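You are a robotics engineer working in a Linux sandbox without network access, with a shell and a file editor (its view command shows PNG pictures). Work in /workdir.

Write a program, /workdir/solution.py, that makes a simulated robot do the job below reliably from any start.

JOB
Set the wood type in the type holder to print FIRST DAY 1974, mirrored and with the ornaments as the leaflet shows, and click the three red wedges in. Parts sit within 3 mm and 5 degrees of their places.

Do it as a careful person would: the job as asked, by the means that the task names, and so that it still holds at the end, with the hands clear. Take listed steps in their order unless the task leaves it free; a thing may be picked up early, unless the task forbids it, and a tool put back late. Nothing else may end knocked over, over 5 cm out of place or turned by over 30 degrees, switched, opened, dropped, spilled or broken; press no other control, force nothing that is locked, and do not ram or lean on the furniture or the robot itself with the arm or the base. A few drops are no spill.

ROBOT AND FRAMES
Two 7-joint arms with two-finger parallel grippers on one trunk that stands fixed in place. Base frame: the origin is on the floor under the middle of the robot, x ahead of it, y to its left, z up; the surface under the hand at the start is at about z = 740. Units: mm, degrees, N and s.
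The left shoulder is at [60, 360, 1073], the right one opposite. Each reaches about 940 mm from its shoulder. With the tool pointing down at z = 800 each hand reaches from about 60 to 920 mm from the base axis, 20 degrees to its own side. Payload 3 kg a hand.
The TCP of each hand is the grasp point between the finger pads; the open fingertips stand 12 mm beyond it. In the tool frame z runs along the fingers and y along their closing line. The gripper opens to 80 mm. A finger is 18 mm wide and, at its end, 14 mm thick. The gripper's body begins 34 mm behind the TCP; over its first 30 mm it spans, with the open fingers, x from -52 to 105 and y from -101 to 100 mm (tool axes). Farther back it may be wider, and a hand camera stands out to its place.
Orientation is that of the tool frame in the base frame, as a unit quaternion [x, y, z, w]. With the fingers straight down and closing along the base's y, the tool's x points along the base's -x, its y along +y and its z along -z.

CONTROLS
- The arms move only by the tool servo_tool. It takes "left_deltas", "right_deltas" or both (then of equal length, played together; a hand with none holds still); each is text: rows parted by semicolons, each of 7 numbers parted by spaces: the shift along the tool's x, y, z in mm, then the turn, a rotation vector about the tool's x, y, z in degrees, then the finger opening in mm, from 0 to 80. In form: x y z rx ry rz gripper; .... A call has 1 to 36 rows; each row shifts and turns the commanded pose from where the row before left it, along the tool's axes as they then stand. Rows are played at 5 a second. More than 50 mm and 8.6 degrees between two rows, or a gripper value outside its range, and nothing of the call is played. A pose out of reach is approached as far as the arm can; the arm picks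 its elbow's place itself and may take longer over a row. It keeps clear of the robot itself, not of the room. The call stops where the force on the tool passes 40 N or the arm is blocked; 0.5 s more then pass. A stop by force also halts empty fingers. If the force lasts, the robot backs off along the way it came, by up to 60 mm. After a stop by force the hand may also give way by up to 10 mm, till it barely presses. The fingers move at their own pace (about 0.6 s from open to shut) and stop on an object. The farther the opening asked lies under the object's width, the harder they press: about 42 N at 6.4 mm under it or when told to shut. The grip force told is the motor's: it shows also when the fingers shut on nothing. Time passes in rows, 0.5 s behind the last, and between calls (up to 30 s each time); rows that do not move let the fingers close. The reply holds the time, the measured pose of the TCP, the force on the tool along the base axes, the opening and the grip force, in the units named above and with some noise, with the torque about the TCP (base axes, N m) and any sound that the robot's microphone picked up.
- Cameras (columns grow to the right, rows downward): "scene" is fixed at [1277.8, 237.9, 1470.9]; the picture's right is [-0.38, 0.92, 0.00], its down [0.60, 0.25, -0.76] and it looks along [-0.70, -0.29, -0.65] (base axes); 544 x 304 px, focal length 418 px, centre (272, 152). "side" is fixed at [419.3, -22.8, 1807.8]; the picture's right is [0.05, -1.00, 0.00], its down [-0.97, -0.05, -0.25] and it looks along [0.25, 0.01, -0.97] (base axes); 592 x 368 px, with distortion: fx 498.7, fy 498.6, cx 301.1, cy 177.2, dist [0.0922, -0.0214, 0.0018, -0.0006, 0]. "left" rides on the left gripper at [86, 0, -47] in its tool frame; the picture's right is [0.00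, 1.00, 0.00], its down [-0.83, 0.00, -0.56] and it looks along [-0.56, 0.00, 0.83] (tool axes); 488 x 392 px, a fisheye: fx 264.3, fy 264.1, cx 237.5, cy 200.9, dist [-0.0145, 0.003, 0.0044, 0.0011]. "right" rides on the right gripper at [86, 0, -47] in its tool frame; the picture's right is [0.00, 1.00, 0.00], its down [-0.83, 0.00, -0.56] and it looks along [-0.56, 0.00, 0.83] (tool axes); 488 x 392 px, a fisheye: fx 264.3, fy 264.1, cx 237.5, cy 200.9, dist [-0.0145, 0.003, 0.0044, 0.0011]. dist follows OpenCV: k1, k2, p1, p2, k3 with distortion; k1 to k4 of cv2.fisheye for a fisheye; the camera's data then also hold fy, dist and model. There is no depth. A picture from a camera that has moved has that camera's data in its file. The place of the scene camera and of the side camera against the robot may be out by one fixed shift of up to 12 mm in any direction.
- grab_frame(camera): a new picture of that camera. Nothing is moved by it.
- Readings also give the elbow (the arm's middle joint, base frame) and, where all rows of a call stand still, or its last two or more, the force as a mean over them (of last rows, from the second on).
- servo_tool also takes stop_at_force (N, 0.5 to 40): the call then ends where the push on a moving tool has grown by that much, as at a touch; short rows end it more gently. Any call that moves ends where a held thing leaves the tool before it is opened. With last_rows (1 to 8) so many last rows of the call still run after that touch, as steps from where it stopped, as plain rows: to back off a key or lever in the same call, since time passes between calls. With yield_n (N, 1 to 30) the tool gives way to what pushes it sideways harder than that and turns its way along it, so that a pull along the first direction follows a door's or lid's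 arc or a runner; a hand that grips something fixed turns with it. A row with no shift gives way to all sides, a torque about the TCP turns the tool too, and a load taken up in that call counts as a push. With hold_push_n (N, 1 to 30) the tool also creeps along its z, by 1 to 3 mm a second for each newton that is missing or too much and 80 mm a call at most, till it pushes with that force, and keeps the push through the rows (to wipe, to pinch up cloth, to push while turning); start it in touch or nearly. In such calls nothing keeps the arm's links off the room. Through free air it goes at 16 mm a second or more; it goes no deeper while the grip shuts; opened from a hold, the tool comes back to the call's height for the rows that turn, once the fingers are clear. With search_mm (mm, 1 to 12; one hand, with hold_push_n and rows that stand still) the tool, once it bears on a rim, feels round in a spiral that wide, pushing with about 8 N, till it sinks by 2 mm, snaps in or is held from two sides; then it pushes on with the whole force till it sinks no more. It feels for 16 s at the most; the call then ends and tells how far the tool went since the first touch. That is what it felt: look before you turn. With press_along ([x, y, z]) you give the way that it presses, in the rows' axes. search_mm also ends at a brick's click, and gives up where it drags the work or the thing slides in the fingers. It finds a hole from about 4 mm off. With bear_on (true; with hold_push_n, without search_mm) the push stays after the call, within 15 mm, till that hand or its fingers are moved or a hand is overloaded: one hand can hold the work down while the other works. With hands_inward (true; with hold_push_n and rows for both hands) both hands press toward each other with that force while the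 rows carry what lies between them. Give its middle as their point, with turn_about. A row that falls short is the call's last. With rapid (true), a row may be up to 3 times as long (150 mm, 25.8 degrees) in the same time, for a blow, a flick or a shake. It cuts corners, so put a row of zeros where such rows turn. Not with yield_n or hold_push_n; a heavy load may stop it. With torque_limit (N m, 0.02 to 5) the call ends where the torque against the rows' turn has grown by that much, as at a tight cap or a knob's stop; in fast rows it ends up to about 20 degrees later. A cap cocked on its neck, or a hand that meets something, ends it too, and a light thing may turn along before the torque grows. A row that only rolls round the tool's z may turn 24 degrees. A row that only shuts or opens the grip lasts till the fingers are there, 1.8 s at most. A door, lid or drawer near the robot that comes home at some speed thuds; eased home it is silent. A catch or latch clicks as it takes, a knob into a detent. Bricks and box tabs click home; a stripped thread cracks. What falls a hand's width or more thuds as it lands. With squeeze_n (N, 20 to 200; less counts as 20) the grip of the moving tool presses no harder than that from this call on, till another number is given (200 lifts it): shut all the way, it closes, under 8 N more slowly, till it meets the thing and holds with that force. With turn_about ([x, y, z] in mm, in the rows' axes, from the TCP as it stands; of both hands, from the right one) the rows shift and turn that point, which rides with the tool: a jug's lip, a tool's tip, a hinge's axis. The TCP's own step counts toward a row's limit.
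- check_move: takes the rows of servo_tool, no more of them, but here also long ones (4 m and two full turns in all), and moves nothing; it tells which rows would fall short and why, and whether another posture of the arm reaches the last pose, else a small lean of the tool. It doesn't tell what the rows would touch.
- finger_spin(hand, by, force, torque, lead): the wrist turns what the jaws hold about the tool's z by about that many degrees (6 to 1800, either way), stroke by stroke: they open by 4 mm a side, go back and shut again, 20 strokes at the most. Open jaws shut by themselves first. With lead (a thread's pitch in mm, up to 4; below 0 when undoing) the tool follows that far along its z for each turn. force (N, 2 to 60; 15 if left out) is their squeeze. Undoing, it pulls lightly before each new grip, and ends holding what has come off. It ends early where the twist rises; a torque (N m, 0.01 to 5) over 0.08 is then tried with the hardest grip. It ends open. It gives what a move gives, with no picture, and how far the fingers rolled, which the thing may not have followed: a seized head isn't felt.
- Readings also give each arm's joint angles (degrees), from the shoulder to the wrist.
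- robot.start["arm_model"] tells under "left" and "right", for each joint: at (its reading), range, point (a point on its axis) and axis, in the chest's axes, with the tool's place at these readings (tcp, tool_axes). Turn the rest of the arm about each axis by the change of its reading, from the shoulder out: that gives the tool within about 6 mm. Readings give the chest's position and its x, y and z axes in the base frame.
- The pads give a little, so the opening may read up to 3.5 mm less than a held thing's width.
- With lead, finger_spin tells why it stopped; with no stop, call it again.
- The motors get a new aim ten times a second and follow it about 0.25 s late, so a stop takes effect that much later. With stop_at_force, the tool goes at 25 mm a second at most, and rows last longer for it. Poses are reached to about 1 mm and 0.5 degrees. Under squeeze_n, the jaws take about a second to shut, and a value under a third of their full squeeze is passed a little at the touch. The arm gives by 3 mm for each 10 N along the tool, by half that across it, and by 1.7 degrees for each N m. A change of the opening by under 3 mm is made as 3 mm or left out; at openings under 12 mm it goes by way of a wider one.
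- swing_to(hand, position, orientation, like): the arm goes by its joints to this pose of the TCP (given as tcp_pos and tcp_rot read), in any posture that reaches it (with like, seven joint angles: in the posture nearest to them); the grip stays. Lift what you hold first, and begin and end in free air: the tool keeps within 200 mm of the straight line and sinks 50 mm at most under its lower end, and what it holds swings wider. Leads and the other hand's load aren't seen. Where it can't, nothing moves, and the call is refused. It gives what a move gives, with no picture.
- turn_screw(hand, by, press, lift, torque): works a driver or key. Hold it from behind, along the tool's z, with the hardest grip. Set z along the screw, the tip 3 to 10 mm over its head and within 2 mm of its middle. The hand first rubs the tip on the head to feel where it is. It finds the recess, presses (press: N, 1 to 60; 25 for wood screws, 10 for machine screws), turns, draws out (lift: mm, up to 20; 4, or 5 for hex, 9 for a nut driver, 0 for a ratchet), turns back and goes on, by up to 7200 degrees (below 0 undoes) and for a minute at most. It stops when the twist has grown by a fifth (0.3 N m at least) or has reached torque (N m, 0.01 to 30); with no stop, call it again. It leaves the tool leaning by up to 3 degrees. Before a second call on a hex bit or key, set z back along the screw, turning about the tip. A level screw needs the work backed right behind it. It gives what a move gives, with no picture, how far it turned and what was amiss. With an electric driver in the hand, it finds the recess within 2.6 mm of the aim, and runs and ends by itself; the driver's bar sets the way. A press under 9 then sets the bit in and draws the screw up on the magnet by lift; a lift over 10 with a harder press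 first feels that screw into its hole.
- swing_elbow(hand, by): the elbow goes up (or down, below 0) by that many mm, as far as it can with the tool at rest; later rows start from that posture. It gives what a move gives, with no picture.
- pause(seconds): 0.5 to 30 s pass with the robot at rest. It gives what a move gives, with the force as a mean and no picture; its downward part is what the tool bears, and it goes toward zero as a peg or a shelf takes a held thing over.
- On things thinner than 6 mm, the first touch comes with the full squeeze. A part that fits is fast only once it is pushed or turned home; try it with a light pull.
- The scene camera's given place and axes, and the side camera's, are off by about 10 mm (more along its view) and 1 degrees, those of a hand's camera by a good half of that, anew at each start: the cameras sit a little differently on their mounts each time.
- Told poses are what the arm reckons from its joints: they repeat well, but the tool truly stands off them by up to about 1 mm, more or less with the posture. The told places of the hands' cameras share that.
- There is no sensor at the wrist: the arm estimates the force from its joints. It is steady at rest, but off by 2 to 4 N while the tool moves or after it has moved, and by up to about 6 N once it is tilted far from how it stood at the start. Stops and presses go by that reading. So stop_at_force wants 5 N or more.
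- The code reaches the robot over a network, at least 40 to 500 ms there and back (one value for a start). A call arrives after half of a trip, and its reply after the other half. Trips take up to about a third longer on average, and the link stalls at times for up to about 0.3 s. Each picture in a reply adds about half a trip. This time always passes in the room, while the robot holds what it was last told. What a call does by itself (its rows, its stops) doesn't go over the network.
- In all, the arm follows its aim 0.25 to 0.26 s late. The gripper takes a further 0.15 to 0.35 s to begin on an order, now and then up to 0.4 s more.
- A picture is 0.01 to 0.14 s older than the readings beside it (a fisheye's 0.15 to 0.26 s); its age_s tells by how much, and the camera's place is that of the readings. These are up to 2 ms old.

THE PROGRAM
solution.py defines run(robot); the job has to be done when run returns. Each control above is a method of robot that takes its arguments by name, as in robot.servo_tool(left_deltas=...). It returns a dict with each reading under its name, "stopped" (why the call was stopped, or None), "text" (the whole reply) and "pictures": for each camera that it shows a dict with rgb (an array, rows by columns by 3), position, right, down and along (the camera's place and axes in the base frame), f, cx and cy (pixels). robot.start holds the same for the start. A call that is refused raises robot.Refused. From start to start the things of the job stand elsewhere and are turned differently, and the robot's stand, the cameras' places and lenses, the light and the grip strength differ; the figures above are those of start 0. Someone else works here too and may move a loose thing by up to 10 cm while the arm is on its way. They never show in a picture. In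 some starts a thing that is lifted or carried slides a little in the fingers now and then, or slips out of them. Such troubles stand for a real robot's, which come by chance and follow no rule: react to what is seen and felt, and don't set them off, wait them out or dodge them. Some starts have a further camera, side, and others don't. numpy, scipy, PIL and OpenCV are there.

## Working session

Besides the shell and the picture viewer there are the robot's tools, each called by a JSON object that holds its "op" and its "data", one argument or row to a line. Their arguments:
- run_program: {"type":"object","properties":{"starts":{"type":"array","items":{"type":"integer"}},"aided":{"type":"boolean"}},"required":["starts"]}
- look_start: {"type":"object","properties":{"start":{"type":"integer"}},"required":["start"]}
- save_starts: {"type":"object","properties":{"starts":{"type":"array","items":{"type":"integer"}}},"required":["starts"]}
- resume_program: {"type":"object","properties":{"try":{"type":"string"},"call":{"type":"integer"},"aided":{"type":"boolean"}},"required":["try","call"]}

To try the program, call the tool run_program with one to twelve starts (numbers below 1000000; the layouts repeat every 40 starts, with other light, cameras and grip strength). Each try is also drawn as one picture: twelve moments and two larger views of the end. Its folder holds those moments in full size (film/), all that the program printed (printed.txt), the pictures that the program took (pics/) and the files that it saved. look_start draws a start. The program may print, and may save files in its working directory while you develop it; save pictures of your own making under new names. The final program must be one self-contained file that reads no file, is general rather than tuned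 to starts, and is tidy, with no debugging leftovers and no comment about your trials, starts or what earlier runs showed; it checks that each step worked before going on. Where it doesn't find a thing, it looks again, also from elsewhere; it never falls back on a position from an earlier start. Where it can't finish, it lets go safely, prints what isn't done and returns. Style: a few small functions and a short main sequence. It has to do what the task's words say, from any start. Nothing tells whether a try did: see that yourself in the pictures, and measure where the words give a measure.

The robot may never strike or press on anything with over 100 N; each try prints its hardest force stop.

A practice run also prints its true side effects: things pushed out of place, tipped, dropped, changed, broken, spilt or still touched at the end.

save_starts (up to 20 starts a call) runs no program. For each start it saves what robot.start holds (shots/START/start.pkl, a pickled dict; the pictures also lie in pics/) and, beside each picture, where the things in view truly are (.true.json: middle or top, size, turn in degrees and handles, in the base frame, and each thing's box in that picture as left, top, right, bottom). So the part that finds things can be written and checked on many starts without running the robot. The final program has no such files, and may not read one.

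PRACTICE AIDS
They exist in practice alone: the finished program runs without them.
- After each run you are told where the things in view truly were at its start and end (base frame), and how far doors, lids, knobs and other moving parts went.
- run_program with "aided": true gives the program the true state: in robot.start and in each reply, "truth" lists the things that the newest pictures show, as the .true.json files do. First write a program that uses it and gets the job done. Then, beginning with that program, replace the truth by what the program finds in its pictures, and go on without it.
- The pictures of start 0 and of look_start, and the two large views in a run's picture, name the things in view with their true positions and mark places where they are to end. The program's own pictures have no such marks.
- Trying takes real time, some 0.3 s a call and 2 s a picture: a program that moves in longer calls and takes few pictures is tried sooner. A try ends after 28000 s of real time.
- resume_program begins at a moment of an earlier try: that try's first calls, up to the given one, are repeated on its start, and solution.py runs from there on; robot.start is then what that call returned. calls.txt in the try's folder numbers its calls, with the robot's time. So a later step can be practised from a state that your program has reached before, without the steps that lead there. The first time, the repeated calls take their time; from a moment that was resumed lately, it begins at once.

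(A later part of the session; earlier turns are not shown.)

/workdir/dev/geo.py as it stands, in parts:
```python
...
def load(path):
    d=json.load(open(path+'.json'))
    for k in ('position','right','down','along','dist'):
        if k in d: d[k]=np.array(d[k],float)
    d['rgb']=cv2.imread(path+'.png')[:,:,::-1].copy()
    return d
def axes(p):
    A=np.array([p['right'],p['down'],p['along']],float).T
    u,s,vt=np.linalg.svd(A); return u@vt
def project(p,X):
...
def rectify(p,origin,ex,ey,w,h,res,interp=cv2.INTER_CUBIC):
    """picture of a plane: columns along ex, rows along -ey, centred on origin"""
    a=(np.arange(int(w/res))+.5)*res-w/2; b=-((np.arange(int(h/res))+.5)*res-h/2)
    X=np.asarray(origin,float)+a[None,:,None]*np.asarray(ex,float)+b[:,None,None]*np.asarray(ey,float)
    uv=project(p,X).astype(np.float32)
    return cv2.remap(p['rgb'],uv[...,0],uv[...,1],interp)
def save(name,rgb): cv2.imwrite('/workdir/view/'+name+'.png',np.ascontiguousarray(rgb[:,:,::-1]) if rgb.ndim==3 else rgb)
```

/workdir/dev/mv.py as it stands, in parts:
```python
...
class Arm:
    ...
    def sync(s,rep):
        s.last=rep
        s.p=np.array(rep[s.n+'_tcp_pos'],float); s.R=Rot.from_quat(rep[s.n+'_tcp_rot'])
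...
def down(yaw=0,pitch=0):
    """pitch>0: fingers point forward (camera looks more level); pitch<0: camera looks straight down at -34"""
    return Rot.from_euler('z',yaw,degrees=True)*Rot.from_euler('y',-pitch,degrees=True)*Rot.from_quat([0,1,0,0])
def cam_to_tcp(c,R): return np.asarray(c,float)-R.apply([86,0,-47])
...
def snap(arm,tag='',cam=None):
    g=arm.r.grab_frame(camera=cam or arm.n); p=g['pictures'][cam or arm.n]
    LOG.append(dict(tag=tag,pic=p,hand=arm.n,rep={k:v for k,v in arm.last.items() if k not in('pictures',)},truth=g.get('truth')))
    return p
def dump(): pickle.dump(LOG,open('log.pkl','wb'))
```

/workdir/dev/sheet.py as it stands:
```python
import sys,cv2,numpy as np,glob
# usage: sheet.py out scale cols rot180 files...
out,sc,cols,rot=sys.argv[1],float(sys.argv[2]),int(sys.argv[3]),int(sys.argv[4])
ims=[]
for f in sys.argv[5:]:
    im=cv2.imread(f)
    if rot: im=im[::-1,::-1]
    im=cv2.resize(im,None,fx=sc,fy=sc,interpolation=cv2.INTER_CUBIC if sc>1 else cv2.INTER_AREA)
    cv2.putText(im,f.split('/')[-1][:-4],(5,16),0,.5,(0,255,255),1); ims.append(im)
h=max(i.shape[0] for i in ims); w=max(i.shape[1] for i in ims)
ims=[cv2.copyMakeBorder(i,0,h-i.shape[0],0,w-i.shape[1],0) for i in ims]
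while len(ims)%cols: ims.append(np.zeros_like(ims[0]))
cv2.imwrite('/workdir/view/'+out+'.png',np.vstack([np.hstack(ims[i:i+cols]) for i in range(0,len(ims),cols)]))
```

View /workdir/view/a.png

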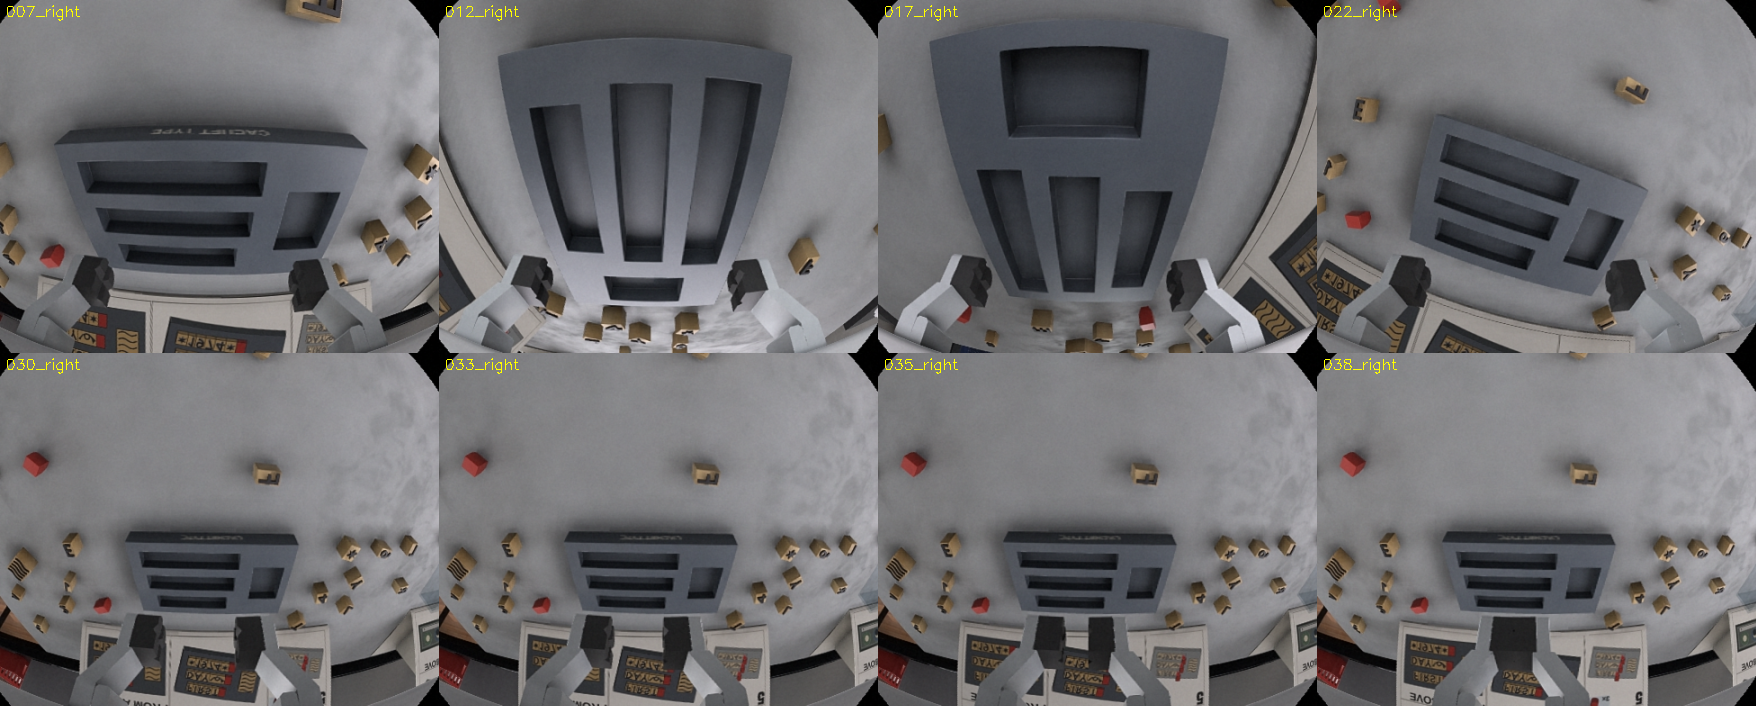

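```bash
cd /workdir/dev; cat > t4.py <<'E'
from geo import *
import pickle
from scipy.optimize import least_squares
from scipy.ndimage import map_coordinates, gaussian_filter1d
L=[e for e in pickle.load(open('/workdir/runs/005_start0/log.pkl','rb')) if e['tag']=='holder']
def corr(p,m,off=np.zeros(6)):
    q=dict(p); A=axes(p); q['position']=p['position']+A@m[:3]+off[:3]; B=Rot.from_rotvec(np.radians(off[3:])).as_matrix()@A@Rot.from_rotvec(np.radians(m[3:])).as_matrix()
    q['right'],q['down'],q['along']=B.T; return q
dims0=np.array([[-88,88,-56,56],[-19,65,22.6,44.4],[-26,72,-10.9,10.9],[-29,75,-44.4,-22.6],[-78.5,-44.5,-25.7,25.7]],float)
def pts(d,k=14):
    P=[];N=[]
    t=np.linspace(.08,.92,k)
    for i,(x0,x1,y0,y1) in enumerate(d):
        for a,b,n in (((x0,y0),(x1,y0),(0,-1)),((x0,y1),(x1,y1),(0,1)),((x0,y0),(x0,y1),(-1,0)),((x1,y0),(x1,y1),(1,0))):
            P.append(np.outer(1-t,a)+np.outer(t,b)); N.append(np.tile(n,(k,1)))
    return np.vstack(P),np.vstack(N)
def world(P,h):
    c,s=np.cos(np.radians(h[3])),np.sin(np.radians(h[3]))
    return np.c_[P@np.array([[c,s],[-s,c]])+h[:2],np.full(len(P),h[2])]
def unpack(x):
    d=dims0.copy(); d[1:]=x[16:32].reshape(4,4)
    return {'right':x[:6],'left':x[6:12]},x[12:16],d,x[32:].reshape(-1,6)
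x=np.r_[np.zeros(12),708,3,762,-91,dims0[1:].ravel(),np.zeros(6*len(L))]
for it,rng in enumerate((16,12,8,4,3,2.5,2.5)):
    M,h,d,off=unpack(x); P,N=pts(d); obs=[]
    for e,o in zip(L,off):
        q=corr(e['pic'],M[e['hand']],o); uv=project(q,world(P,h)); T=np.c_[-N[:,1],N[:,0]]
        tt=project(q,world(P+T*.1,h))-uv; nn=project(q,world(P+N*.1,h))-uv
        n=np.c_[-tt[:,1],tt[:,0]]; n/=np.linalg.norm(n,axis=1)[:,None]; n*=np.sign((n*nn).sum(1))[:,None]
        tt/=np.linalg.norm(tt,axis=1)[:,None]
        g=q['rgb'].astype(float).mean(2); s=np.arange(-rng-2,rng+2.01,.25)
        prof=0
        for a in (-2,-1,0,1,2):
            S=uv[:,None]+s[None,:,None]*n[:,None]+a*tt[:,None]
            prof=prof+map_coordinates(g,[S[...,1],S[...,0]],order=1)/5
        gr=gaussian_filter1d(prof,2.5,axis=1,order=1)*4
        gr[:56]=np.abs(gr[:56]) if it>2 else 0
        gr[:,:8]=0;gr[:,-8:]=0
        k=gr.argmax(1).clip(1,len(s)-2); i=np.arange(len(k)); a,b,c=gr[i,k-1],gr[i,k],gr[i,k+1]
        dd=s[k]+.25*.5*(a-c)/np.minimum(a-2*b+c,-1e-6)
        ok=(b>3)&(k>8)&(k<len(s)-9)&(uv[:,0]>5)&(uv[:,0]<483)&(uv[:,1]>5)&(uv[:,1]<385)
        obs.append((uv+dd[:,None]*n,n,ok))
    def res(x,raw=False):
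        M,h,d,off=unpack(x); W=world(pts(d)[0],h); r=[]
        for e,o,(uv,n,ok) in zip(L,off,obs):
            r.append((((project(corr(e['pic'],M[e['hand']],o),W)-uv)*n).sum(1))[ok])
        if raw: return r
        return np.r_[np.concatenate(r),(off*[1,1,1,10,10,10]).ravel()*(1 if it>3 else 30),(d-dims0).ravel()*(0.01 if it>3 else 30),x[:12]*.02]
    x=least_squares(res,x,loss='soft_l1',f_scale=.3,max_nfev=12).x
    print(it,np.round([np.median(np.abs(r)) for r in res(x,True)],2))
M,h,d,off=unpack(x); np.set_printoptions(precision=2,suppress=True)
print(M,h);print(d);print(np.c_[(d[:,0]+d[:,1])/2,(d[:,2]+d[:,3])/2,d[:,1]-d[:,0],d[:,3]-d[:,2]]);print(off)
pickle.dump((M,h,d,off),open('cal0.pkl','wb'))
E
time python3 t4.py
```

```text
0 [0.64 0.47 0.54 1.49 0.97 1.17 0.57 0.44 0.51 1.08 2.52 1.07 1.35 0.86
 1.41 2.27 2.24 3.16]
1 [0.4  0.22 0.37 0.75 0.56 0.67 0.47 0.48 0.42 0.97 1.83 1.01 0.97 0.56
 1.32 1.55 1.34 1.86]
2 [0.34 0.21 0.35 0.59 0.47 0.61 0.4  0.46 0.38 0.89 1.68 0.87 0.73 0.5
 0.62 1.44 1.18 1.72]
3 [0.29 0.29 0.3  0.46 0.37 0.52 0.38 0.48 0.32 0.76 1.49 0.65 0.75 0.43
 0.48 1.29 1.17 1.29]
4 [0.12 0.15 0.13 0.2  0.15 0.14 0.13 0.09 0.15 0.16 0.14 0.18 0.4  0.16
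 0.37 0.16 0.18 0.14]
5 [0.12 0.15 0.13 0.23 0.15 0.12 0.13 0.08 0.15 0.17 0.13 0.15 0.38 0.14
 0.11 0.17 0.19 0.13]
6 [0.12 0.15 0.13 0.22 0.15 0.12 0.13 0.08 0.15 0.17 0.14 0.15 0.37 0.15
 0.13 0.17 0.19 0.13]
{'right': array([ 6.03, -1.26,  3.65, -0.27, -0.  , -0.11]), 'left': array([ 1.87, -6.32, -8.18, -0.31,  0.43, -0.29])} [708.06   1.87 761.47 -90.86]
[[-88.    88.   -56.    56.  ]
 [-19.17  64.66  22.51  44.3 ]
 [-26.27  71.81 -11.01  10.91]
 [-29.4   74.61 -44.45 -22.58]
 [-78.74 -44.64 -25.79  25.72]]
[[  0.     0.   176.   112.  ]
 [ 22.74  33.4   83.83  21.79]
 [ 22.77  -0.05  98.08  21.92]
 [ 22.61 -33.52 104.02  21.87]
 [-61.69  -0.04  34.11  51.51]]
[[-0.05 -0.25 -0.07 -0.01 -0.02 -0.  ]
 [-0.13 -0.67 -0.05 -0.01  0.02 -0.01]
 [-0.58 -1.04  0.16  0.01  0.01  0.04]
 [-0.57 -0.95 -0.23 -0.02  0.   -0.02]
 [ 0.26 -0.89 -0.02 -0.12 -0.03  0.  ]
 [ 0.35 -1.48  0.18  0.11 -0.01  0.  ]
 [ 0.27 -0.9  -0.07 -0.   -0.02 -0.  ]
 [-0.03 -0.23 -0.24 -0.01  0.    0.06]
 [-0.29 -0.53  0.12 -0.   -0.01 -0.04]
 [ 0.4   0.66  0.16 -0.01 -0.02  0.01]
 [ 0.14  0.6  -0.21  0.01 -0.02 -0.03]
 [ 0.48  0.96  0.02  0.15 -0.01  0.02]
 [ 0.7   2.72  0.04 -0.22 -0.    0.02]
 [-0.33  0.87  0.28  0.03 -0.01 -0.03]
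 [-0.33  0.48 -0.03  0.13  0.09  0.01]
 [-0.11  0.37  0.18  0.01 -0.01 -0.01]
 [-0.1   0.26 -0.09  0.   -0.    0.03]
 [ 0.06  0.48 -0.12  0.05 -0.03 -0.03]]
real	0m22.990s
user	0m34.010s
sys	0m0.311s
```

```bash
cd /workdir; cat >> dev/mv.py <<'E'
class Arm2(Arm):
    """keeps the commanded pose"""
    def go(s,p,R=None,g=None,step=45,ang=8,extra=0,show=True,**kw):
        if R is None: R=s.R
        if g is not None: s.g=g
        p=np.array(p,float)
        rows=s.rows(p,R,s.g,step,ang)+['0 0 0 0 0 0 %.1f'%s.g]*extra
        rep=s.r.servo_tool(**{s.n+'_deltas':'; '.join(rows)},**kw); s.last=rep
        m=np.array(rep[s.n+'_tcp_pos']); Q=Rot.from_quat(rep[s.n+'_tcp_rot'])
        np.set_printoptions(precision=2,suppress=True)
        if show: print(s.n,'go',np.round(p,1),'err',m-p,np.degrees((Q*R.inv()).as_rotvec()),'F',rep[s.n+'_force'],'w',rep[s.n+'_grip_width'],rep[s.n+'_grip_force'],rep['stopped'],'t',rep['t'],[l for l in rep['text'].split('\n') if not l.startswith(('left','right','chest','t:'))])
        s.m=m
        if rep['stopped']: s.sync(rep)
        else: s.p,s.R=p,R
        return rep
def thing(robot,name,i=0): return [t for t in robot.start['truth'] if t['name']==name][i]
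E
cat > solution.py <<'E'
import sys; sys.path.insert(0,'/workdir/dev')
from mv import *
def run(robot):
    R=Arm2(robot,'right'); L=Arm2(robot,'left')
    L.go([400,450,1050],down())
    R.go([584,51,850],down(-4+0),40); snap(R,'F')
    R.go([584,51,790],None,40); snap(R,'F')
    R.go([584,51,767],None,40,step=15); snap(R,'F')
    R.go(R.p,None,0,squeeze_n=20); snap(R,'Fheld')
    R.go([584,51,800],None,0,step=15); snap(R,'Fheld')
    R.go([520,-20,860],down(0),0); snap(R,'Fheld')
    # left looks at the held piece from the side
    q=down(-90,45); L.go(cam_to_tcp([520,300,900],q),q,80); 
    L.go(cam_to_tcp([520,130,870],q),q,80); snap(L,'look')
    R.go([520,-20,860],down(90),0); snap(L,'look'); snap(R,'Fheld')
    L.go(cam_to_tcp([520,300,900],q),q,80); L.go([400,450,1050],down())
    a=np.radians(-90.9); ex=np.array([np.cos(a),np.sin(a),0]); ey=np.array([-np.sin(a),np.cos(a),0]); c=np.array([708.1,2.7,0])
    p=c+ex*(64.66-6.7-3)+ey*33.45
    R.go(p+[0,0,810],down(-90.9),0); snap(R,'hover')
    R.go(p+[0,0,792],None,0,step=10); snap(R,'hover')
    R.go(p+[0,0,779],None,0,step=4,stop_at_force=6); snap(R,'in')
    R.go(R.p+ex*6,None,0,step=1,stop_at_force=5); snap(R,'in')
    R.go(R.p,None,30,extra=3); snap(R,'rel')
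    R.go(R.p+[0,0,30],None,30); snap(R,'rel')
    dump()
E
```

```text
(no output)
```

{"op": "run_program", "data": {
  "starts": [0],
  "aided": true
}}

```text
start 0: the program ran to its end; ended at 40 s after 33 calls; force stops 2, the hardest at 46 N; side effects: none; picture: runs/006_start0/film.png
truly, at the start (base frame, mm): type holder middle [708.0, 3.0, 751.0], turned -91.0 degrees; letter f type middle [584.0, 51.0, 752.0], turned -4.0 degrees; letter i type middle [475.0, 44.0, 752.0], turned -118.0 degrees; letter r type middle [745.0, 303.0, 752.0], turned 5.0 degrees; letter s type middle [566.0, -271.0, 752.0], turned -5.0 degrees; letter t type middle [803.0, 129.0, 752.0], turned -130.0 degrees; letter d type middle [660.0, -381.0, 752.0], turned -9.0 degrees; letter a type middle [777.0, -339.0, 752.0], turned -36.0 degrees; letter y type middle [718.0, 192.0, 752.0], turned -141.0 degrees; post horn type middle [870.0, -339.0, 752.0], turned -11.0 degrees; star type middle [658.0, 370.0, 752.0], turned -152.0 degrees; figure one type middle [729.0, -192.0, 752.0], turned 69.0 degrees; figure nine type middle [669.0, 217.0, 752.0], turned 168.0 degrees; figure seven type middle [775.0, 202.0, 752.0], turned 65.0 degrees; figure four type middle [742.0, 147.0, 752.0], turned -80.0 degrees; star type middle [667.0, 162.0, 752.0], turned -108.0 degrees
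truly, at the end (base frame, mm): type holder middle [708.0, 3.0, 751.0], turned -91.0 degrees; letter f type middle [741.0, -55.0, 762.0], turned -90.0 degrees; letter i type middle [475.0, 44.0, 752.0], turned -118.0 degrees; letter r type middle [745.0, 303.0, 752.0], turned 5.0 degrees; letter s type middle [566.0, -271.0, 752.0], turned -5.0 degrees; letter t type middle [803.0, 129.0, 752.0], turned -130.0 degrees; letter d type middle [660.0, -381.0, 752.0], turned -9.0 degrees; letter a type middle [777.0, -339.0, 752.0], turned -36.0 degrees; letter y type middle [718.0, 192.0, 752.0], turned -141.0 degrees; post horn type middle [870.0, -339.0, 752.0], turned -11.0 degrees; star type middle [658.0, 370.0, 752.0], turned -152.0 degrees; figure one type middle [729.0, -192.0, 752.0], turned 69.0 degrees; figure nine type middle [669.0, 217.0, 752.0], turned 168.0 degrees; figure seven type middle [775.0, 202.0, 752.0], turned 65.0 degrees; figure four type middle [742.0, 147.0, 752.0], turned -80.0 degrees; star type middle [667.0, 162.0, 752.0], turned -108.0 degrees
, 2.5] w 79.9 0.0 stopped in row 4 (right hand): the force on the tool passed its limit at 46 N (the readings are from after the stop) (hand on the other arm); the commanded pose is now the measured one t 19.2 ['stops so far: 1, the hardest at 46 N', 'stopped in row 4 (right hand): the force on the tool passed its limit at 46 N (the readings are from after the stop) (hand on the other arm); the commanded pose is now the measured one']
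right go [520. -20. 860.] err [ 15.2 -18.6  -6.6] [  2.46   2.97 -59.46] F [1.0, -0.5, 0.2] w 19.8 19.0 stopped in row 7 (left hand): the force on the tool passed its limit at 46 N (the readings are from after the stop) (hand on the other arm); the commanded pose is now the measured one t 21.4 ['stops so far: 2, the hardest at 46 N', 'stopped in row 7 (left hand): the force on the tool passed its limit at 46 N (the readings are from after the stop) (hand on the other arm); the commanded pose is now the measured one']
left go [520.  206.  927.6] err [-10.1  -11.95   1.42] [ 0.28  0.56 -0.76] F [-0.4, 1.0, 2.4] w 79.9 0.0 None t 23.5 ['stops so far: 2, the hardest at 46 N']
left go [ 400.  450. 1050.] err [ -4.9 -10.5   5. ] [ 0.57  0.46 -0.46] F [0.4, 1.3, 0.5] w 79.9 0.1 None t 26.8 ['stops so far: 2, the hardest at 46 N']
right go [740.7 -52.8 810. ] err [0.12 0.88 0.3 ] [-0.32  0.    0.5 ] F [-0.6, 0.4, 0.1] w 19.8 19.6 None t 30.7 ['stops so far: 2, the hardest at 46 N']
right go [740.7 -52.8 792. ] err [0.02 0.98 0.2 ] [-0.08  0.08  0.09] F [-1.1, 0.4, -0.6] w 19.8 18.9 None t 32.0 ['stops so far: 2, the hardest at 46 N']
right go [740.7 -52.8 779. ] err [-0.08  0.88  0.1 ] [-0.08  0.08  0.09] F [0.0, 1.1, 0.3] w 19.8 19.4 None t 33.7 ['stops so far: 2, the hardest at 46 N']
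right go [740.6 -58.8 779. ] err [0.11 3.48 0.6 ] [-0.08  0.08  0.09] F [-0.1, 2.2, 0.7] w 19.8 18.9 stopped in row 7 (right hand): the force on the tool changed by as much as was asked; the commanded pose now lies on the row's line, as far along as the tool got t 36.2 ['stops so far: 2, the hardest at 46 N', "stopped in row 7 (right hand): the force on the tool changed by as much as was asked; the commanded pose now lies on the row's line, as far along as the tool got"]
right go [740.7 -55.3 779.6] err [0.  0.  0.1] [0. 0. 0.] F [-0.5, 1.9, 0.4] w 29.5 0.0 None t 38.2 ['stops so far: 2, the hardest at 46 N']
right go [740.7 -55.3 809.6] err [ 0.1 -0.4 -1.5] [0. 0. 0.] F [-0.7, 1.1, 0.1] w 29.5 0.2 None t 39.3 ['stops so far: 2, the hardest at 46 N']
```

```bash
cd /workdir; head -8 runs/006_start0/printed.txt | cut -c1-200; python3 dev/sheet.py a 0.95 4 0 $(ls runs/006_start0/pics/0*.png | grep -v /000 | sed -n '2,3p;4,5p;7,15p')
```

```text
left go [ 400.  450. 1050.] err [-0.3 -0.3  0.3] [-0.34 -0.23 -0.11] F [-0.3, 0.5, -0.2] w 79.9 0.1 None t 1.9 []
right go [584.  51. 850.] err [-0.4 -0.1  0.3] [0.   0.11 0.1 ] F [0.3, 1.0, 0.0] w 40.0 0.2 None t 4.1 []
right go [584.  51. 790.] err [ 0.5 -0.5  1. ] [ 0.23 -0.01  0.22] F [-0.9, 0.7, 0.0] w 40.0 0.1 None t 5.5 []
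right go [584.  51. 767.] err [ 0.4 -0.9  0.2] [ 0.23 -0.01  0.1 ] F [-0.7, 1.1, 0.6] w 40.0 0.1 None t 6.8 []
right go [584.  51. 767.] err [ 0.4 -0.9  0.5] [ 0.23 -0.01  0.1 ] F [-0.9, 1.7, 0.2] w 19.8 20.0 None t 10.6 []
right go [584.  51. 800.] err [ 0.3 -0.4  0.6] [ 0.23 -0.01  0.1 ] F [-0.9, -1.6, -0.9] w 19.8 19.1 None t 12.2 []
right go [520. -20. 860.] err [ 0.3 -0.8  0. ] [ 0.34  0.   -0.34] F [-0.2, 0.6, -0.5] w 19.8 19.2 None t 13.9 []
left go [520.  206.  927.6] err [0.3  0.25 1.12] [ 0.28 -0.21 -0.09] F [-1.2, 3.2, 1.8] w 79.9 0.0 None t 17.5 []
```

View /workdir/view/a.png

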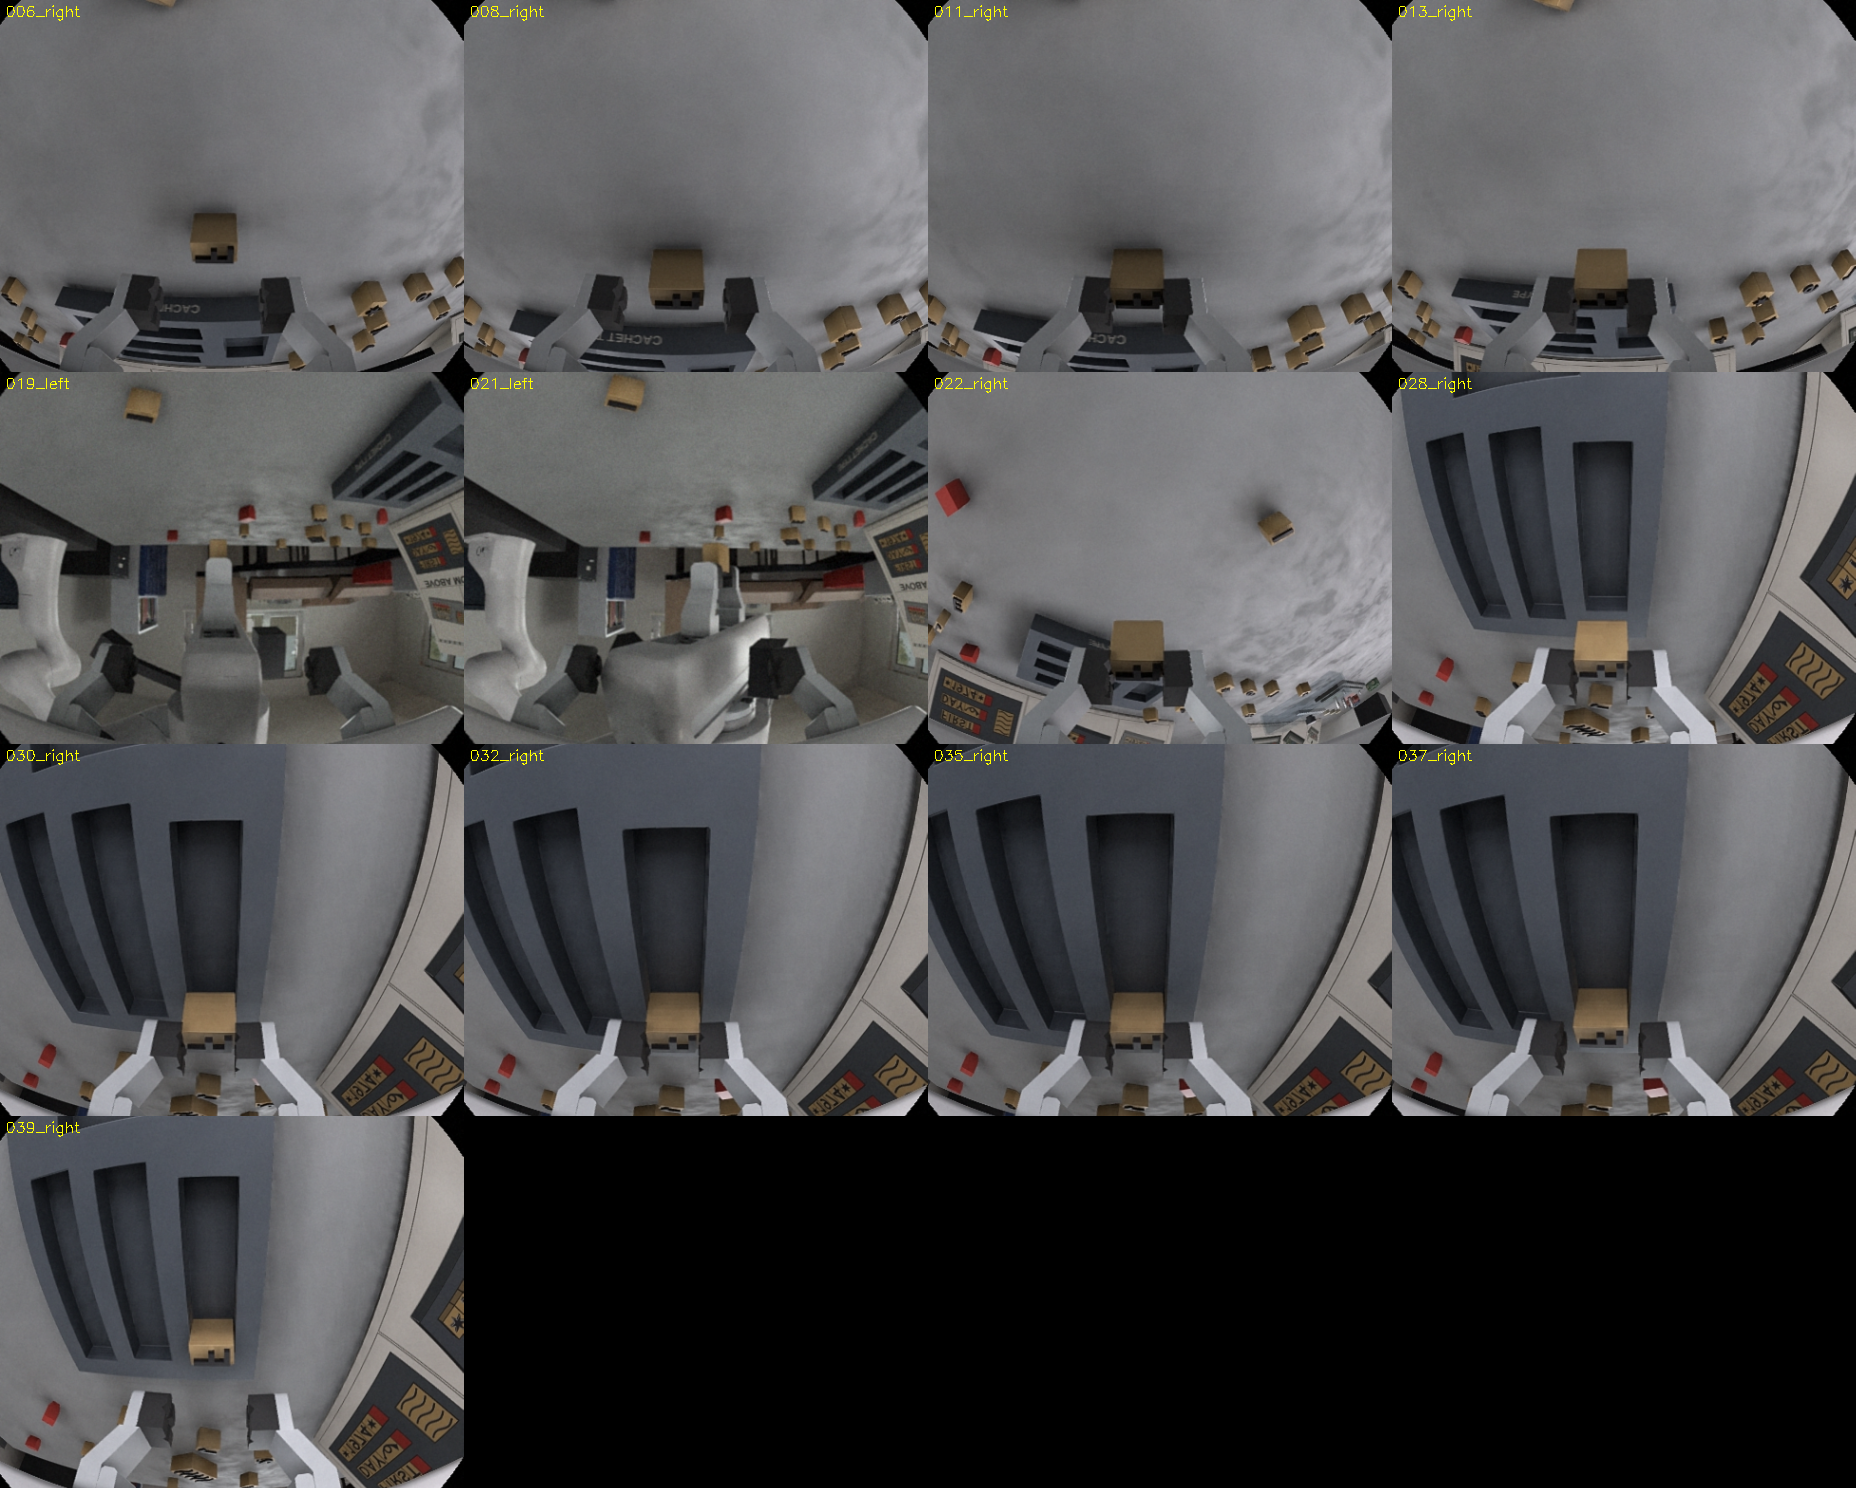

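```bash
cd /workdir; cat > solution.py <<'E'
import sys; sys.path.insert(0,'/workdir/dev')
from mv import *
def run(robot):
    R=Arm2(robot,'right'); L=Arm2(robot,'left')
    rs=dict(F=(584,51),I=(475,44),S=(566,-271),D=(660,-381),A=(777,-339),horn=(870,-339),one=(729,-192),wave=(708,-285),two=(782,-222),E=(663,-160),wedge=(560,-183),wedge2=(429,-313))
    ls=dict(R=(745,303),T=(803,129),Y=(718,192),star=(658,370),nine=(669,217),seven=(775,202),four=(742,147),star2=(667,162),L=(660,272))
    for A,B,sg,it in ((R,L,1,rs),(L,R,-1,ls)):
        B.go([400,450*sg,1050],down(),show=False)
        A.go([600,-200*sg,900],down(),show=False)
        for k,(x,y) in it.items():
            far=np.hypot(x-60,y+360*sg)
            for yaw,back,z in ((0,15,800),(60*sg,25,800),(-50*sg,60,795),(0,90,800)):
                if far+86-back>790: back=far+86-785
                if x>740 and abs(y)<260 and yaw: yaw*=.4
                if x+86-back>835 and abs(y)<330: back=x+86-835
                q=down(yaw); d=q.apply([-1,0,0])
                p=np.array([x,y,z])+d*(86-back)
                A.go(p,q,80,show=False); snap(A,k)
        A.go([600,-200*sg,900],down(),show=False)
    dump()
E
cat > dev/t5.py <<'E'
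import json,glob,numpy as np
D=[]
for s in range(40):
    T=json.load(open(f'/workdir/shots/{s}/pics/000_left.true.json'))['things']
    d=[min(np.hypot(t['centre'][0]-60,t['centre'][1]-360*g) for g in (1,-1)) for t in T[1:]]
    h=T[0]; a=np.radians(h['yaw']); R=np.array([[np.cos(a),-np.sin(a)],[np.sin(a),np.cos(a)]])
    P=np.array([[58,33.5],[-12,33.5],[67,-33.5],[-22,-33.5],[-62,0]])@R.T+h['centre'][:2]
    dl=np.hypot(P[:,0]-60,P[:,1]-360); dr=np.hypot(P[:,0]-60,P[:,1]+360)
    C=np.array([t['centre'][:2] for t in T[1:]]); dd=np.linalg.norm(C[:,None]-C,axis=2)+np.eye(len(C))*999
    print(s,np.sort(d)[::-1][:4].round(),'holder L',dl.min().round(),dl.max().round(),'R',dr.min().round(),dr.max().round(),'best',np.minimum(dl,dr).max().round(),'min gap',dd.min().round())
E
python3 dev/t5.py
```

```text
0 [810. 778. 732. 717.] holder L 700.0 797.0 R 681.0 778.0 best 764.0 min gap 51.0
1 [775. 747. 726. 721.] holder L 622.0 711.0 R 781.0 888.0 best 711.0 min gap 39.0
2 [841. 773. 743. 742.] holder L 650.0 783.0 R 692.0 810.0 best 783.0 min gap 47.0
3 [849. 813. 809. 791.] holder L 662.0 752.0 R 766.0 871.0 best 752.0 min gap 42.0
4 [825. 798. 788. 762.] holder L 666.0 748.0 R 618.0 742.0 best 722.0 min gap 47.0
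5 [853. 834. 829. 774.] holder L 712.0 802.0 R 879.0 1012.0 best 802.0 min gap 50.0
6 [783. 777. 735. 716.] holder L 681.0 766.0 R 796.0 905.0 best 766.0 min gap 60.0
7 [759. 729. 703. 697.] holder L 685.0 785.0 R 692.0 788.0 best 750.0 min gap 54.0
8 [800. 750. 746. 710.] holder L 642.0 735.0 R 697.0 802.0 best 735.0 min gap 52.0
9 [797. 703. 697. 657.] holder L 683.0 781.0 R 641.0 739.0 best 739.0 min gap 36.0
10 [807. 787. 727. 725.] holder L 616.0 737.0 R 638.0 762.0 best 737.0 min gap 38.0
11 [773. 768. 762. 742.] holder L 640.0 731.0 R 678.0 785.0 best 729.0 min gap 37.0
12 [788. 776. 763. 760.] holder L 613.0 706.0 R 700.0 804.0 best 706.0 min gap 60.0
13 [772. 756. 725. 714.] holder L 399.0 523.0 R 636.0 754.0 best 523.0 min gap 51.0
14 [790. 735. 732. 731.] holder L 675.0 773.0 R 644.0 742.0 best 739.0 min gap 41.0
15 [816. 776. 752. 709.] holder L 640.0 723.0 R 777.0 910.0 best 723.0 min gap 50.0
16 [880. 778. 761. 683.] holder L 632.0 727.0 R 696.0 800.0 best 727.0 min gap 47.0
17 [829. 814. 787. 732.] holder L 680.0 774.0 R 748.0 846.0 best 774.0 min gap 41.0
18 [805. 777. 751. 725.] holder L 655.0 756.0 R 698.0 791.0 best 756.0 min gap 48.0
19 [750. 742. 727. 662.] holder L 613.0 719.0 R 785.0 873.0 best 719.0 min gap 43.0
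20 [794. 750. 706. 689.] holder L 663.0 764.0 R 654.0 746.0 best 723.0 min gap 48.0
21 [861. 818. 789. 774.] holder L 691.0 787.0 R 781.0 877.0 best 787.0 min gap 47.0
22 [788. 777. 771. 729.] holder L 678.0 777.0 R 647.0 743.0 best 741.0 min gap 43.0
23 [794. 774. 764. 755.] holder L 688.0 785.0 R 652.0 750.0 best 750.0 min gap 48.0
24 [791. 754. 739. 722.] holder L 614.0 706.0 R 725.0 833.0 best 706.0 min gap 43.0
25 [797. 738. 697. 681.] holder L 492.0 586.0 R 646.0 757.0 best 586.0 min gap 41.0
26 [837. 779. 716. 688.] holder L 625.0 719.0 R 711.0 814.0 best 719.0 min gap 42.0
27 [856. 832. 805. 786.] holder L 666.0 758.0 R 771.0 873.0 best 758.0 min gap 56.0
28 [870. 804. 790. 760.] holder L 551.0 681.0 R 610.0 718.0 best 681.0 min gap 46.0
29 [811. 782. 757. 743.] holder L 552.0 684.0 R 565.0 673.0 best 673.0 min gap 57.0
30 [778. 761. 740. 704.] holder L 665.0 763.0 R 647.0 745.0 best 729.0 min gap 47.0
31 [731. 723. 682. 658.] holder L 619.0 711.0 R 692.0 802.0 best 711.0 min gap 44.0
32 [839. 781. 755. 754.] holder L 600.0 687.0 R 756.0 868.0 best 687.0 min gap 40.0
33 [861. 833. 805. 780.] holder L 495.0 617.0 R 637.0 754.0 best 617.0 min gap 41.0
34 [811. 759. 736. 731.] holder L 679.0 776.0 R 678.0 775.0 best 743.0 min gap 48.0
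35 [786. 704. 683. 654.] holder L 664.0 764.0 R 632.0 729.0 best 727.0 min gap 44.0
36 [856. 829. 819. 790.] holder L 698.0 791.0 R 782.0 879.0 best 791.0 min gap 61.0
37 [825. 818. 798. 770.] holder L 662.0 752.0 R 766.0 871.0 best 752.0 min gap 42.0
38 [790. 776. 746. 721.] holder L 667.0 770.0 R 665.0 754.0 best 732.0 min gap 44.0
39 [839. 776. 739. 737.] holder L 688.0 782.0 R 721.0 821.0 best 782.0 min gap 53.0
```

{"op": "run_program", "data": {
  "starts": [0]
}}

```text
start 0: the program ran to its end; ended at 221 s after 174 calls; force stops 0; side effects: none; picture: runs/007_start0/film.png
truly, at the start (base frame, mm): type holder middle [708.0, 3.0, 751.0], turned -91.0 degrees; letter f type middle [584.0, 51.0, 752.0], turned -4.0 degrees; letter i type middle [475.0, 44.0, 752.0], turned -118.0 degrees; letter r type middle [745.0, 303.0, 752.0], turned 5.0 degrees; letter s type middle [566.0, -271.0, 752.0], turned -5.0 degrees; letter t type middle [803.0, 129.0, 752.0], turned -130.0 degrees; letter d type middle [660.0, -381.0, 752.0], turned -9.0 degrees; letter a type middle [777.0, -339.0, 752.0], turned -36.0 degrees; letter y type middle [718.0, 192.0, 752.0], turned -141.0 degrees; post horn type middle [870.0, -339.0, 752.0], turned -11.0 degrees; star type middle [658.0, 370.0, 752.0], turned -152.0 degrees; figure one type middle [729.0, -192.0, 752.0], turned 69.0 degrees; figure nine type middle [669.0, 217.0, 752.0], turned 168.0 degrees; figure seven type middle [775.0, 202.0, 752.0], turned 65.0 degrees; figure four type middle [742.0, 147.0, 752.0], turned -80.0 degrees; star type middle [667.0, 162.0, 752.0], turned -108.0 degrees
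truly, at the end (base frame, mm): type holder middle [661.0, 8.0, 751.0], turned -97.0 degrees; letter f type middle [584.0, 51.0, 752.0], turned -4.0 degrees; letter i type middle [475.0, 44.0, 752.0], turned -118.0 degrees; letter r type middle [745.0, 303.0, 752.0], turned 5.0 degrees; letter s type middle [566.0, -271.0, 752.0], turned -5.0 degrees; letter t type middle [803.0, 129.0, 752.0], turned -130.0 degrees; letter d type middle [660.0, -381.0, 752.0], turned -9.0 degrees; letter a type middle [777.0, -339.0, 752.0], turned -36.0 degrees; letter y type middle [718.0, 192.0, 752.0], turned -141.0 degrees; post horn type middle [870.0, -339.0, 752.0], turned -11.0 degrees; star type middle [658.0, 370.0, 752.0], turned -152.0 degrees; figure one type middle [729.0, -192.0, 752.0], turned 69.0 degrees; figure nine type middle [669.0, 217.0, 752.0], turned 168.0 degrees; figure seven type middle [775.0, 202.0, 752.0], turned 65.0 degrees; figure four type middle [742.0, 147.0, 752.0], turned -80.0 degrees; star type middle [667.0, 162.0, 752.0], turned -108.0 degrees
```

```bash
cd /workdir/dev; cat >> geo.py <<'E'
def corr(p,m):
    q=dict(p); A=axes(p); q['position']=p['position']+A@m[:3]; B=A@Rot.from_rotvec(np.radians(m[3:])).as_matrix()
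    q['right'],q['down'],q['along']=B.T; return q
def tile(ims,cols):
    h=max(i.shape[0] for i in ims); w=max(i.shape[1] for i in ims)
    ims=[cv2.copyMakeBorder(i,0,h-i.shape[0]+2,0,w-i.shape[1]+2,0) for i in ims]
    while len(ims)%cols: ims.append(np.zeros_like(ims[0]))
    return np.vstack([np.hstack(ims[i:i+cols]) for i in range(0,len(ims),cols)])
E
cat > t6.py <<'E'
from geo import *
import pickle
L=pickle.load(open('/workdir/runs/007_start0/log.pkl','rb')); M=pickle.load(open('cal0.pkl','rb'))[0]
T=dict(F=(584,51,-4),I=(475,44,-118),S=(566,-271,-5),D=(660,-381,-9),A=(777,-339,-36),horn=(870,-339,-11),one=(729,-192,69),wave=(708,-285,30),two=(782,-222,0),E=(663,-160,0),wedge=(560,-183,0),wedge2=(429,-313,0),R=(745,303,5),T=(803,129,-130),Y=(718,192,-141),star=(658,370,-152),nine=(669,217,168),seven=(775,202,65),four=(742,147,-80),star2=(667,162,-108),L=(660,272,0))
ims=[];hs=[]
for i,e in enumerate(L):
    q=corr(e['pic'],M[e['hand']]); x,y,a=T[e['tag']]; a=np.radians(a)
    if i%4==0:
        s=64 if e['tag']=='wave' else 40
        im=rectify(q,[x,y,763],[np.cos(a),np.sin(a),0],[-np.sin(a),np.cos(a),0],s,s,s/260.001); ims.append(np.clip(im*1.5,0,255).astype(np.uint8))
        h=rectify(q,[690,0,762],[0,-1,0],[1,0,0],260,200,1.5); cv2.putText(h,'%s %.0f'%(e['tag'],e['rep']['t']),(2,12),0,.45,(255,255,0),1); hs.append(h)
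save('a',tile(ims,7)); save('b',tile(hs,7))
E
python3 t6.py
```

```text
(no output)
```

View /workdir/view/a.png

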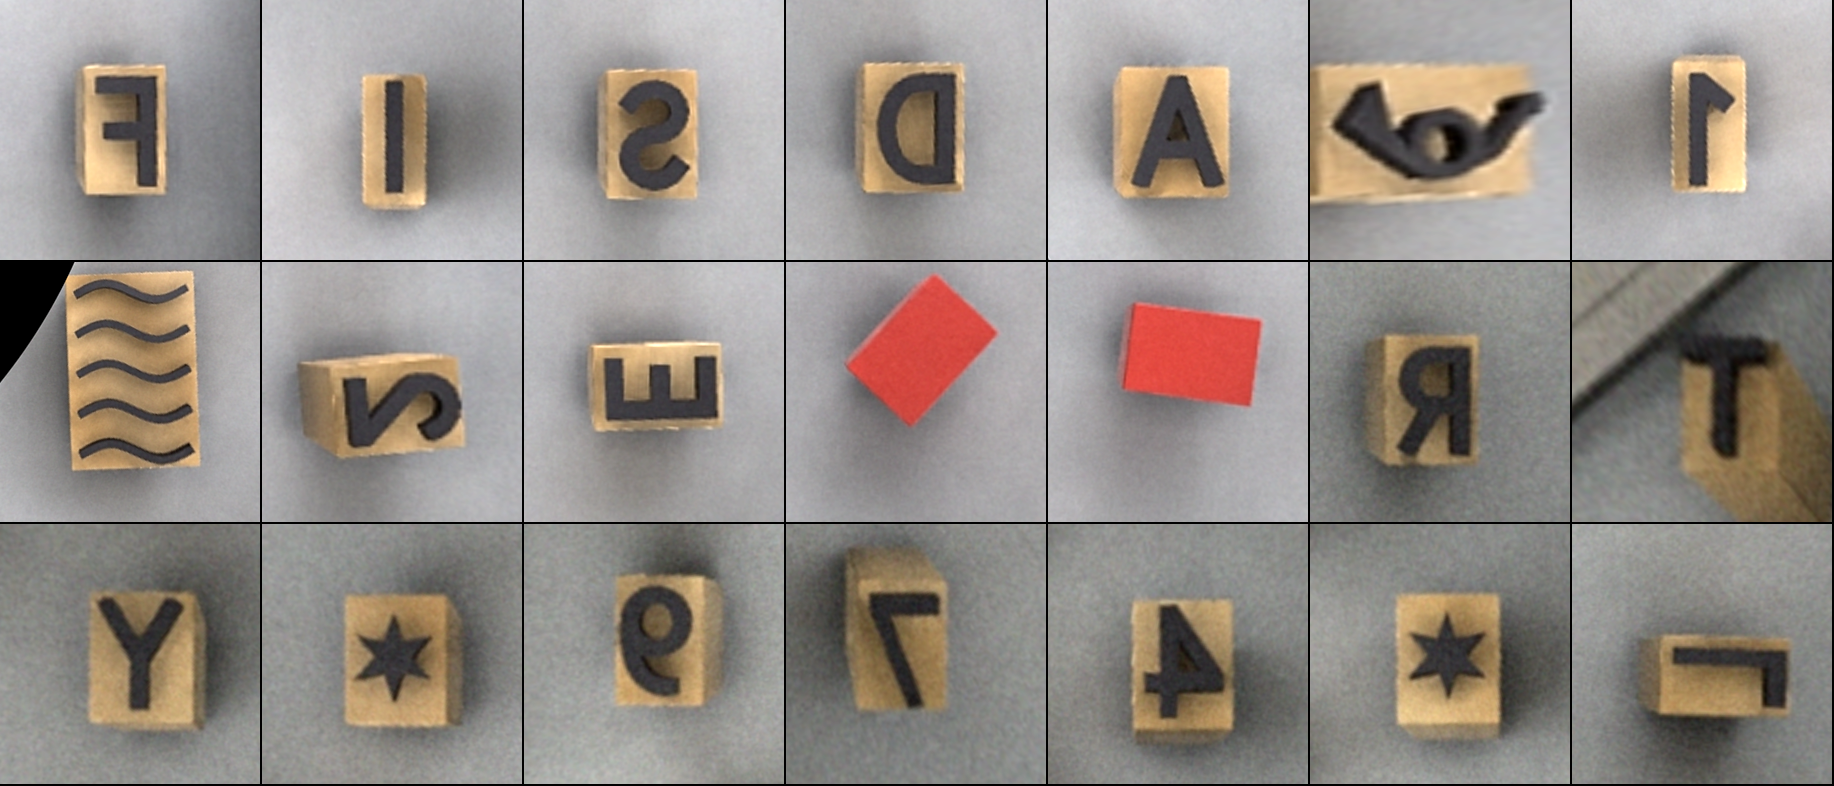

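View /workdir/view/b.png

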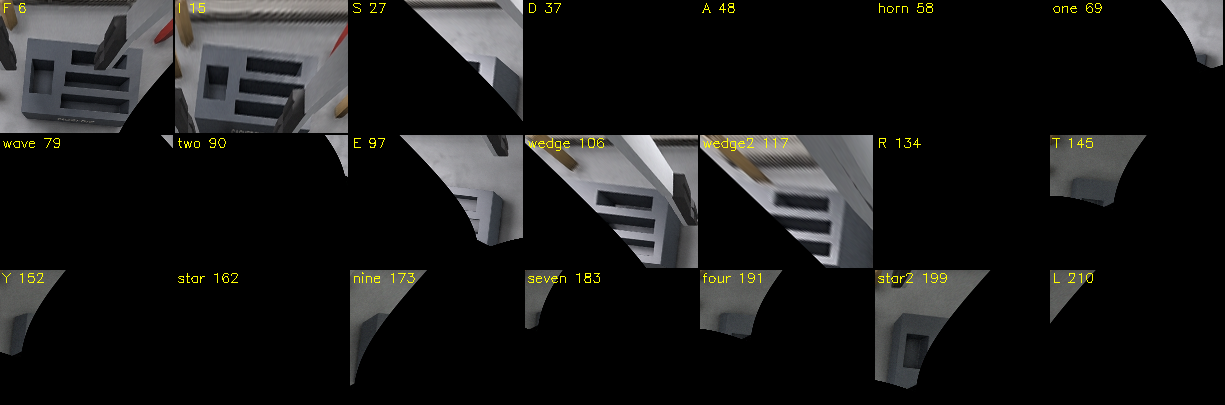

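```bash
cd /workdir/dev; cat > t7.py <<'E'
from geo import *
import pickle
from scipy.optimize import least_squares
M=pickle.load(open('cal0.pkl','rb'))[0]
# leaflet plane by photo-consistency of two views
P=[corr(load('/workdir/runs/004_start0/pics/%s_right'%n),M['right']) for n in ('004','008','017','006')]
def view(p,x,yaw,tilt,w=520,h=420,res=2):
    a=np.radians(yaw); t=np.radians(tilt); ex=np.array([np.sin(a),-np.cos(a),0]); ey=np.array([np.cos(a)*np.sin(t),np.sin(a)*np.sin(t),np.cos(t)])
    return rectify(p,np.array([x,-10,740])+ey*(h/2-20),ex,ey,w,h,res,cv2.INTER_LINEAR)
def cost(v):
    I=[cv2.GaussianBlur(view(p,*v).astype(float).mean(2),(0,0),1.5) for p in P]
    return np.r_[(I[0]-I[1])[140:195,50:210].ravel(),(I[0]-I[2])[60:180,140:225].ravel()]
v=least_squares(cost,[845,0,25],diff_step=None,x_scale=1,loss='soft_l1',f_scale=10,jac=lambda v:np.array([(cost(v+d)-cost(v-d))/1 for d in np.eye(3)*.5]).T).x
print(v)
im=view(P[0],*v,res=.5); 
for i in range(0,1040,100): cv2.line(im,(i+20,0),(i+20,12),(255,0,0),1)
for i in range(0,840,100): cv2.line(im,(0,800-i),(12,800-i),(255,0,0),1)
save('a',im)
ims=[]
for s in (0,1,3,5,9,13,16,21,28,32,33,36):
    p=load(f'/workdir/shots/{s}/pics/000_left'); im=rectify(p,[780,350,740],[0,-1,0],[1,0,0],900,600,2); cv2.putText(im,str(s),(2,20),0,.7,(255,255,0),1); ims.append(im)
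save('b',tile(ims,4))
E
python3 t7.py
```

```text
[8.36758476e+02 3.81374263e-01 2.89305069e+01]
```

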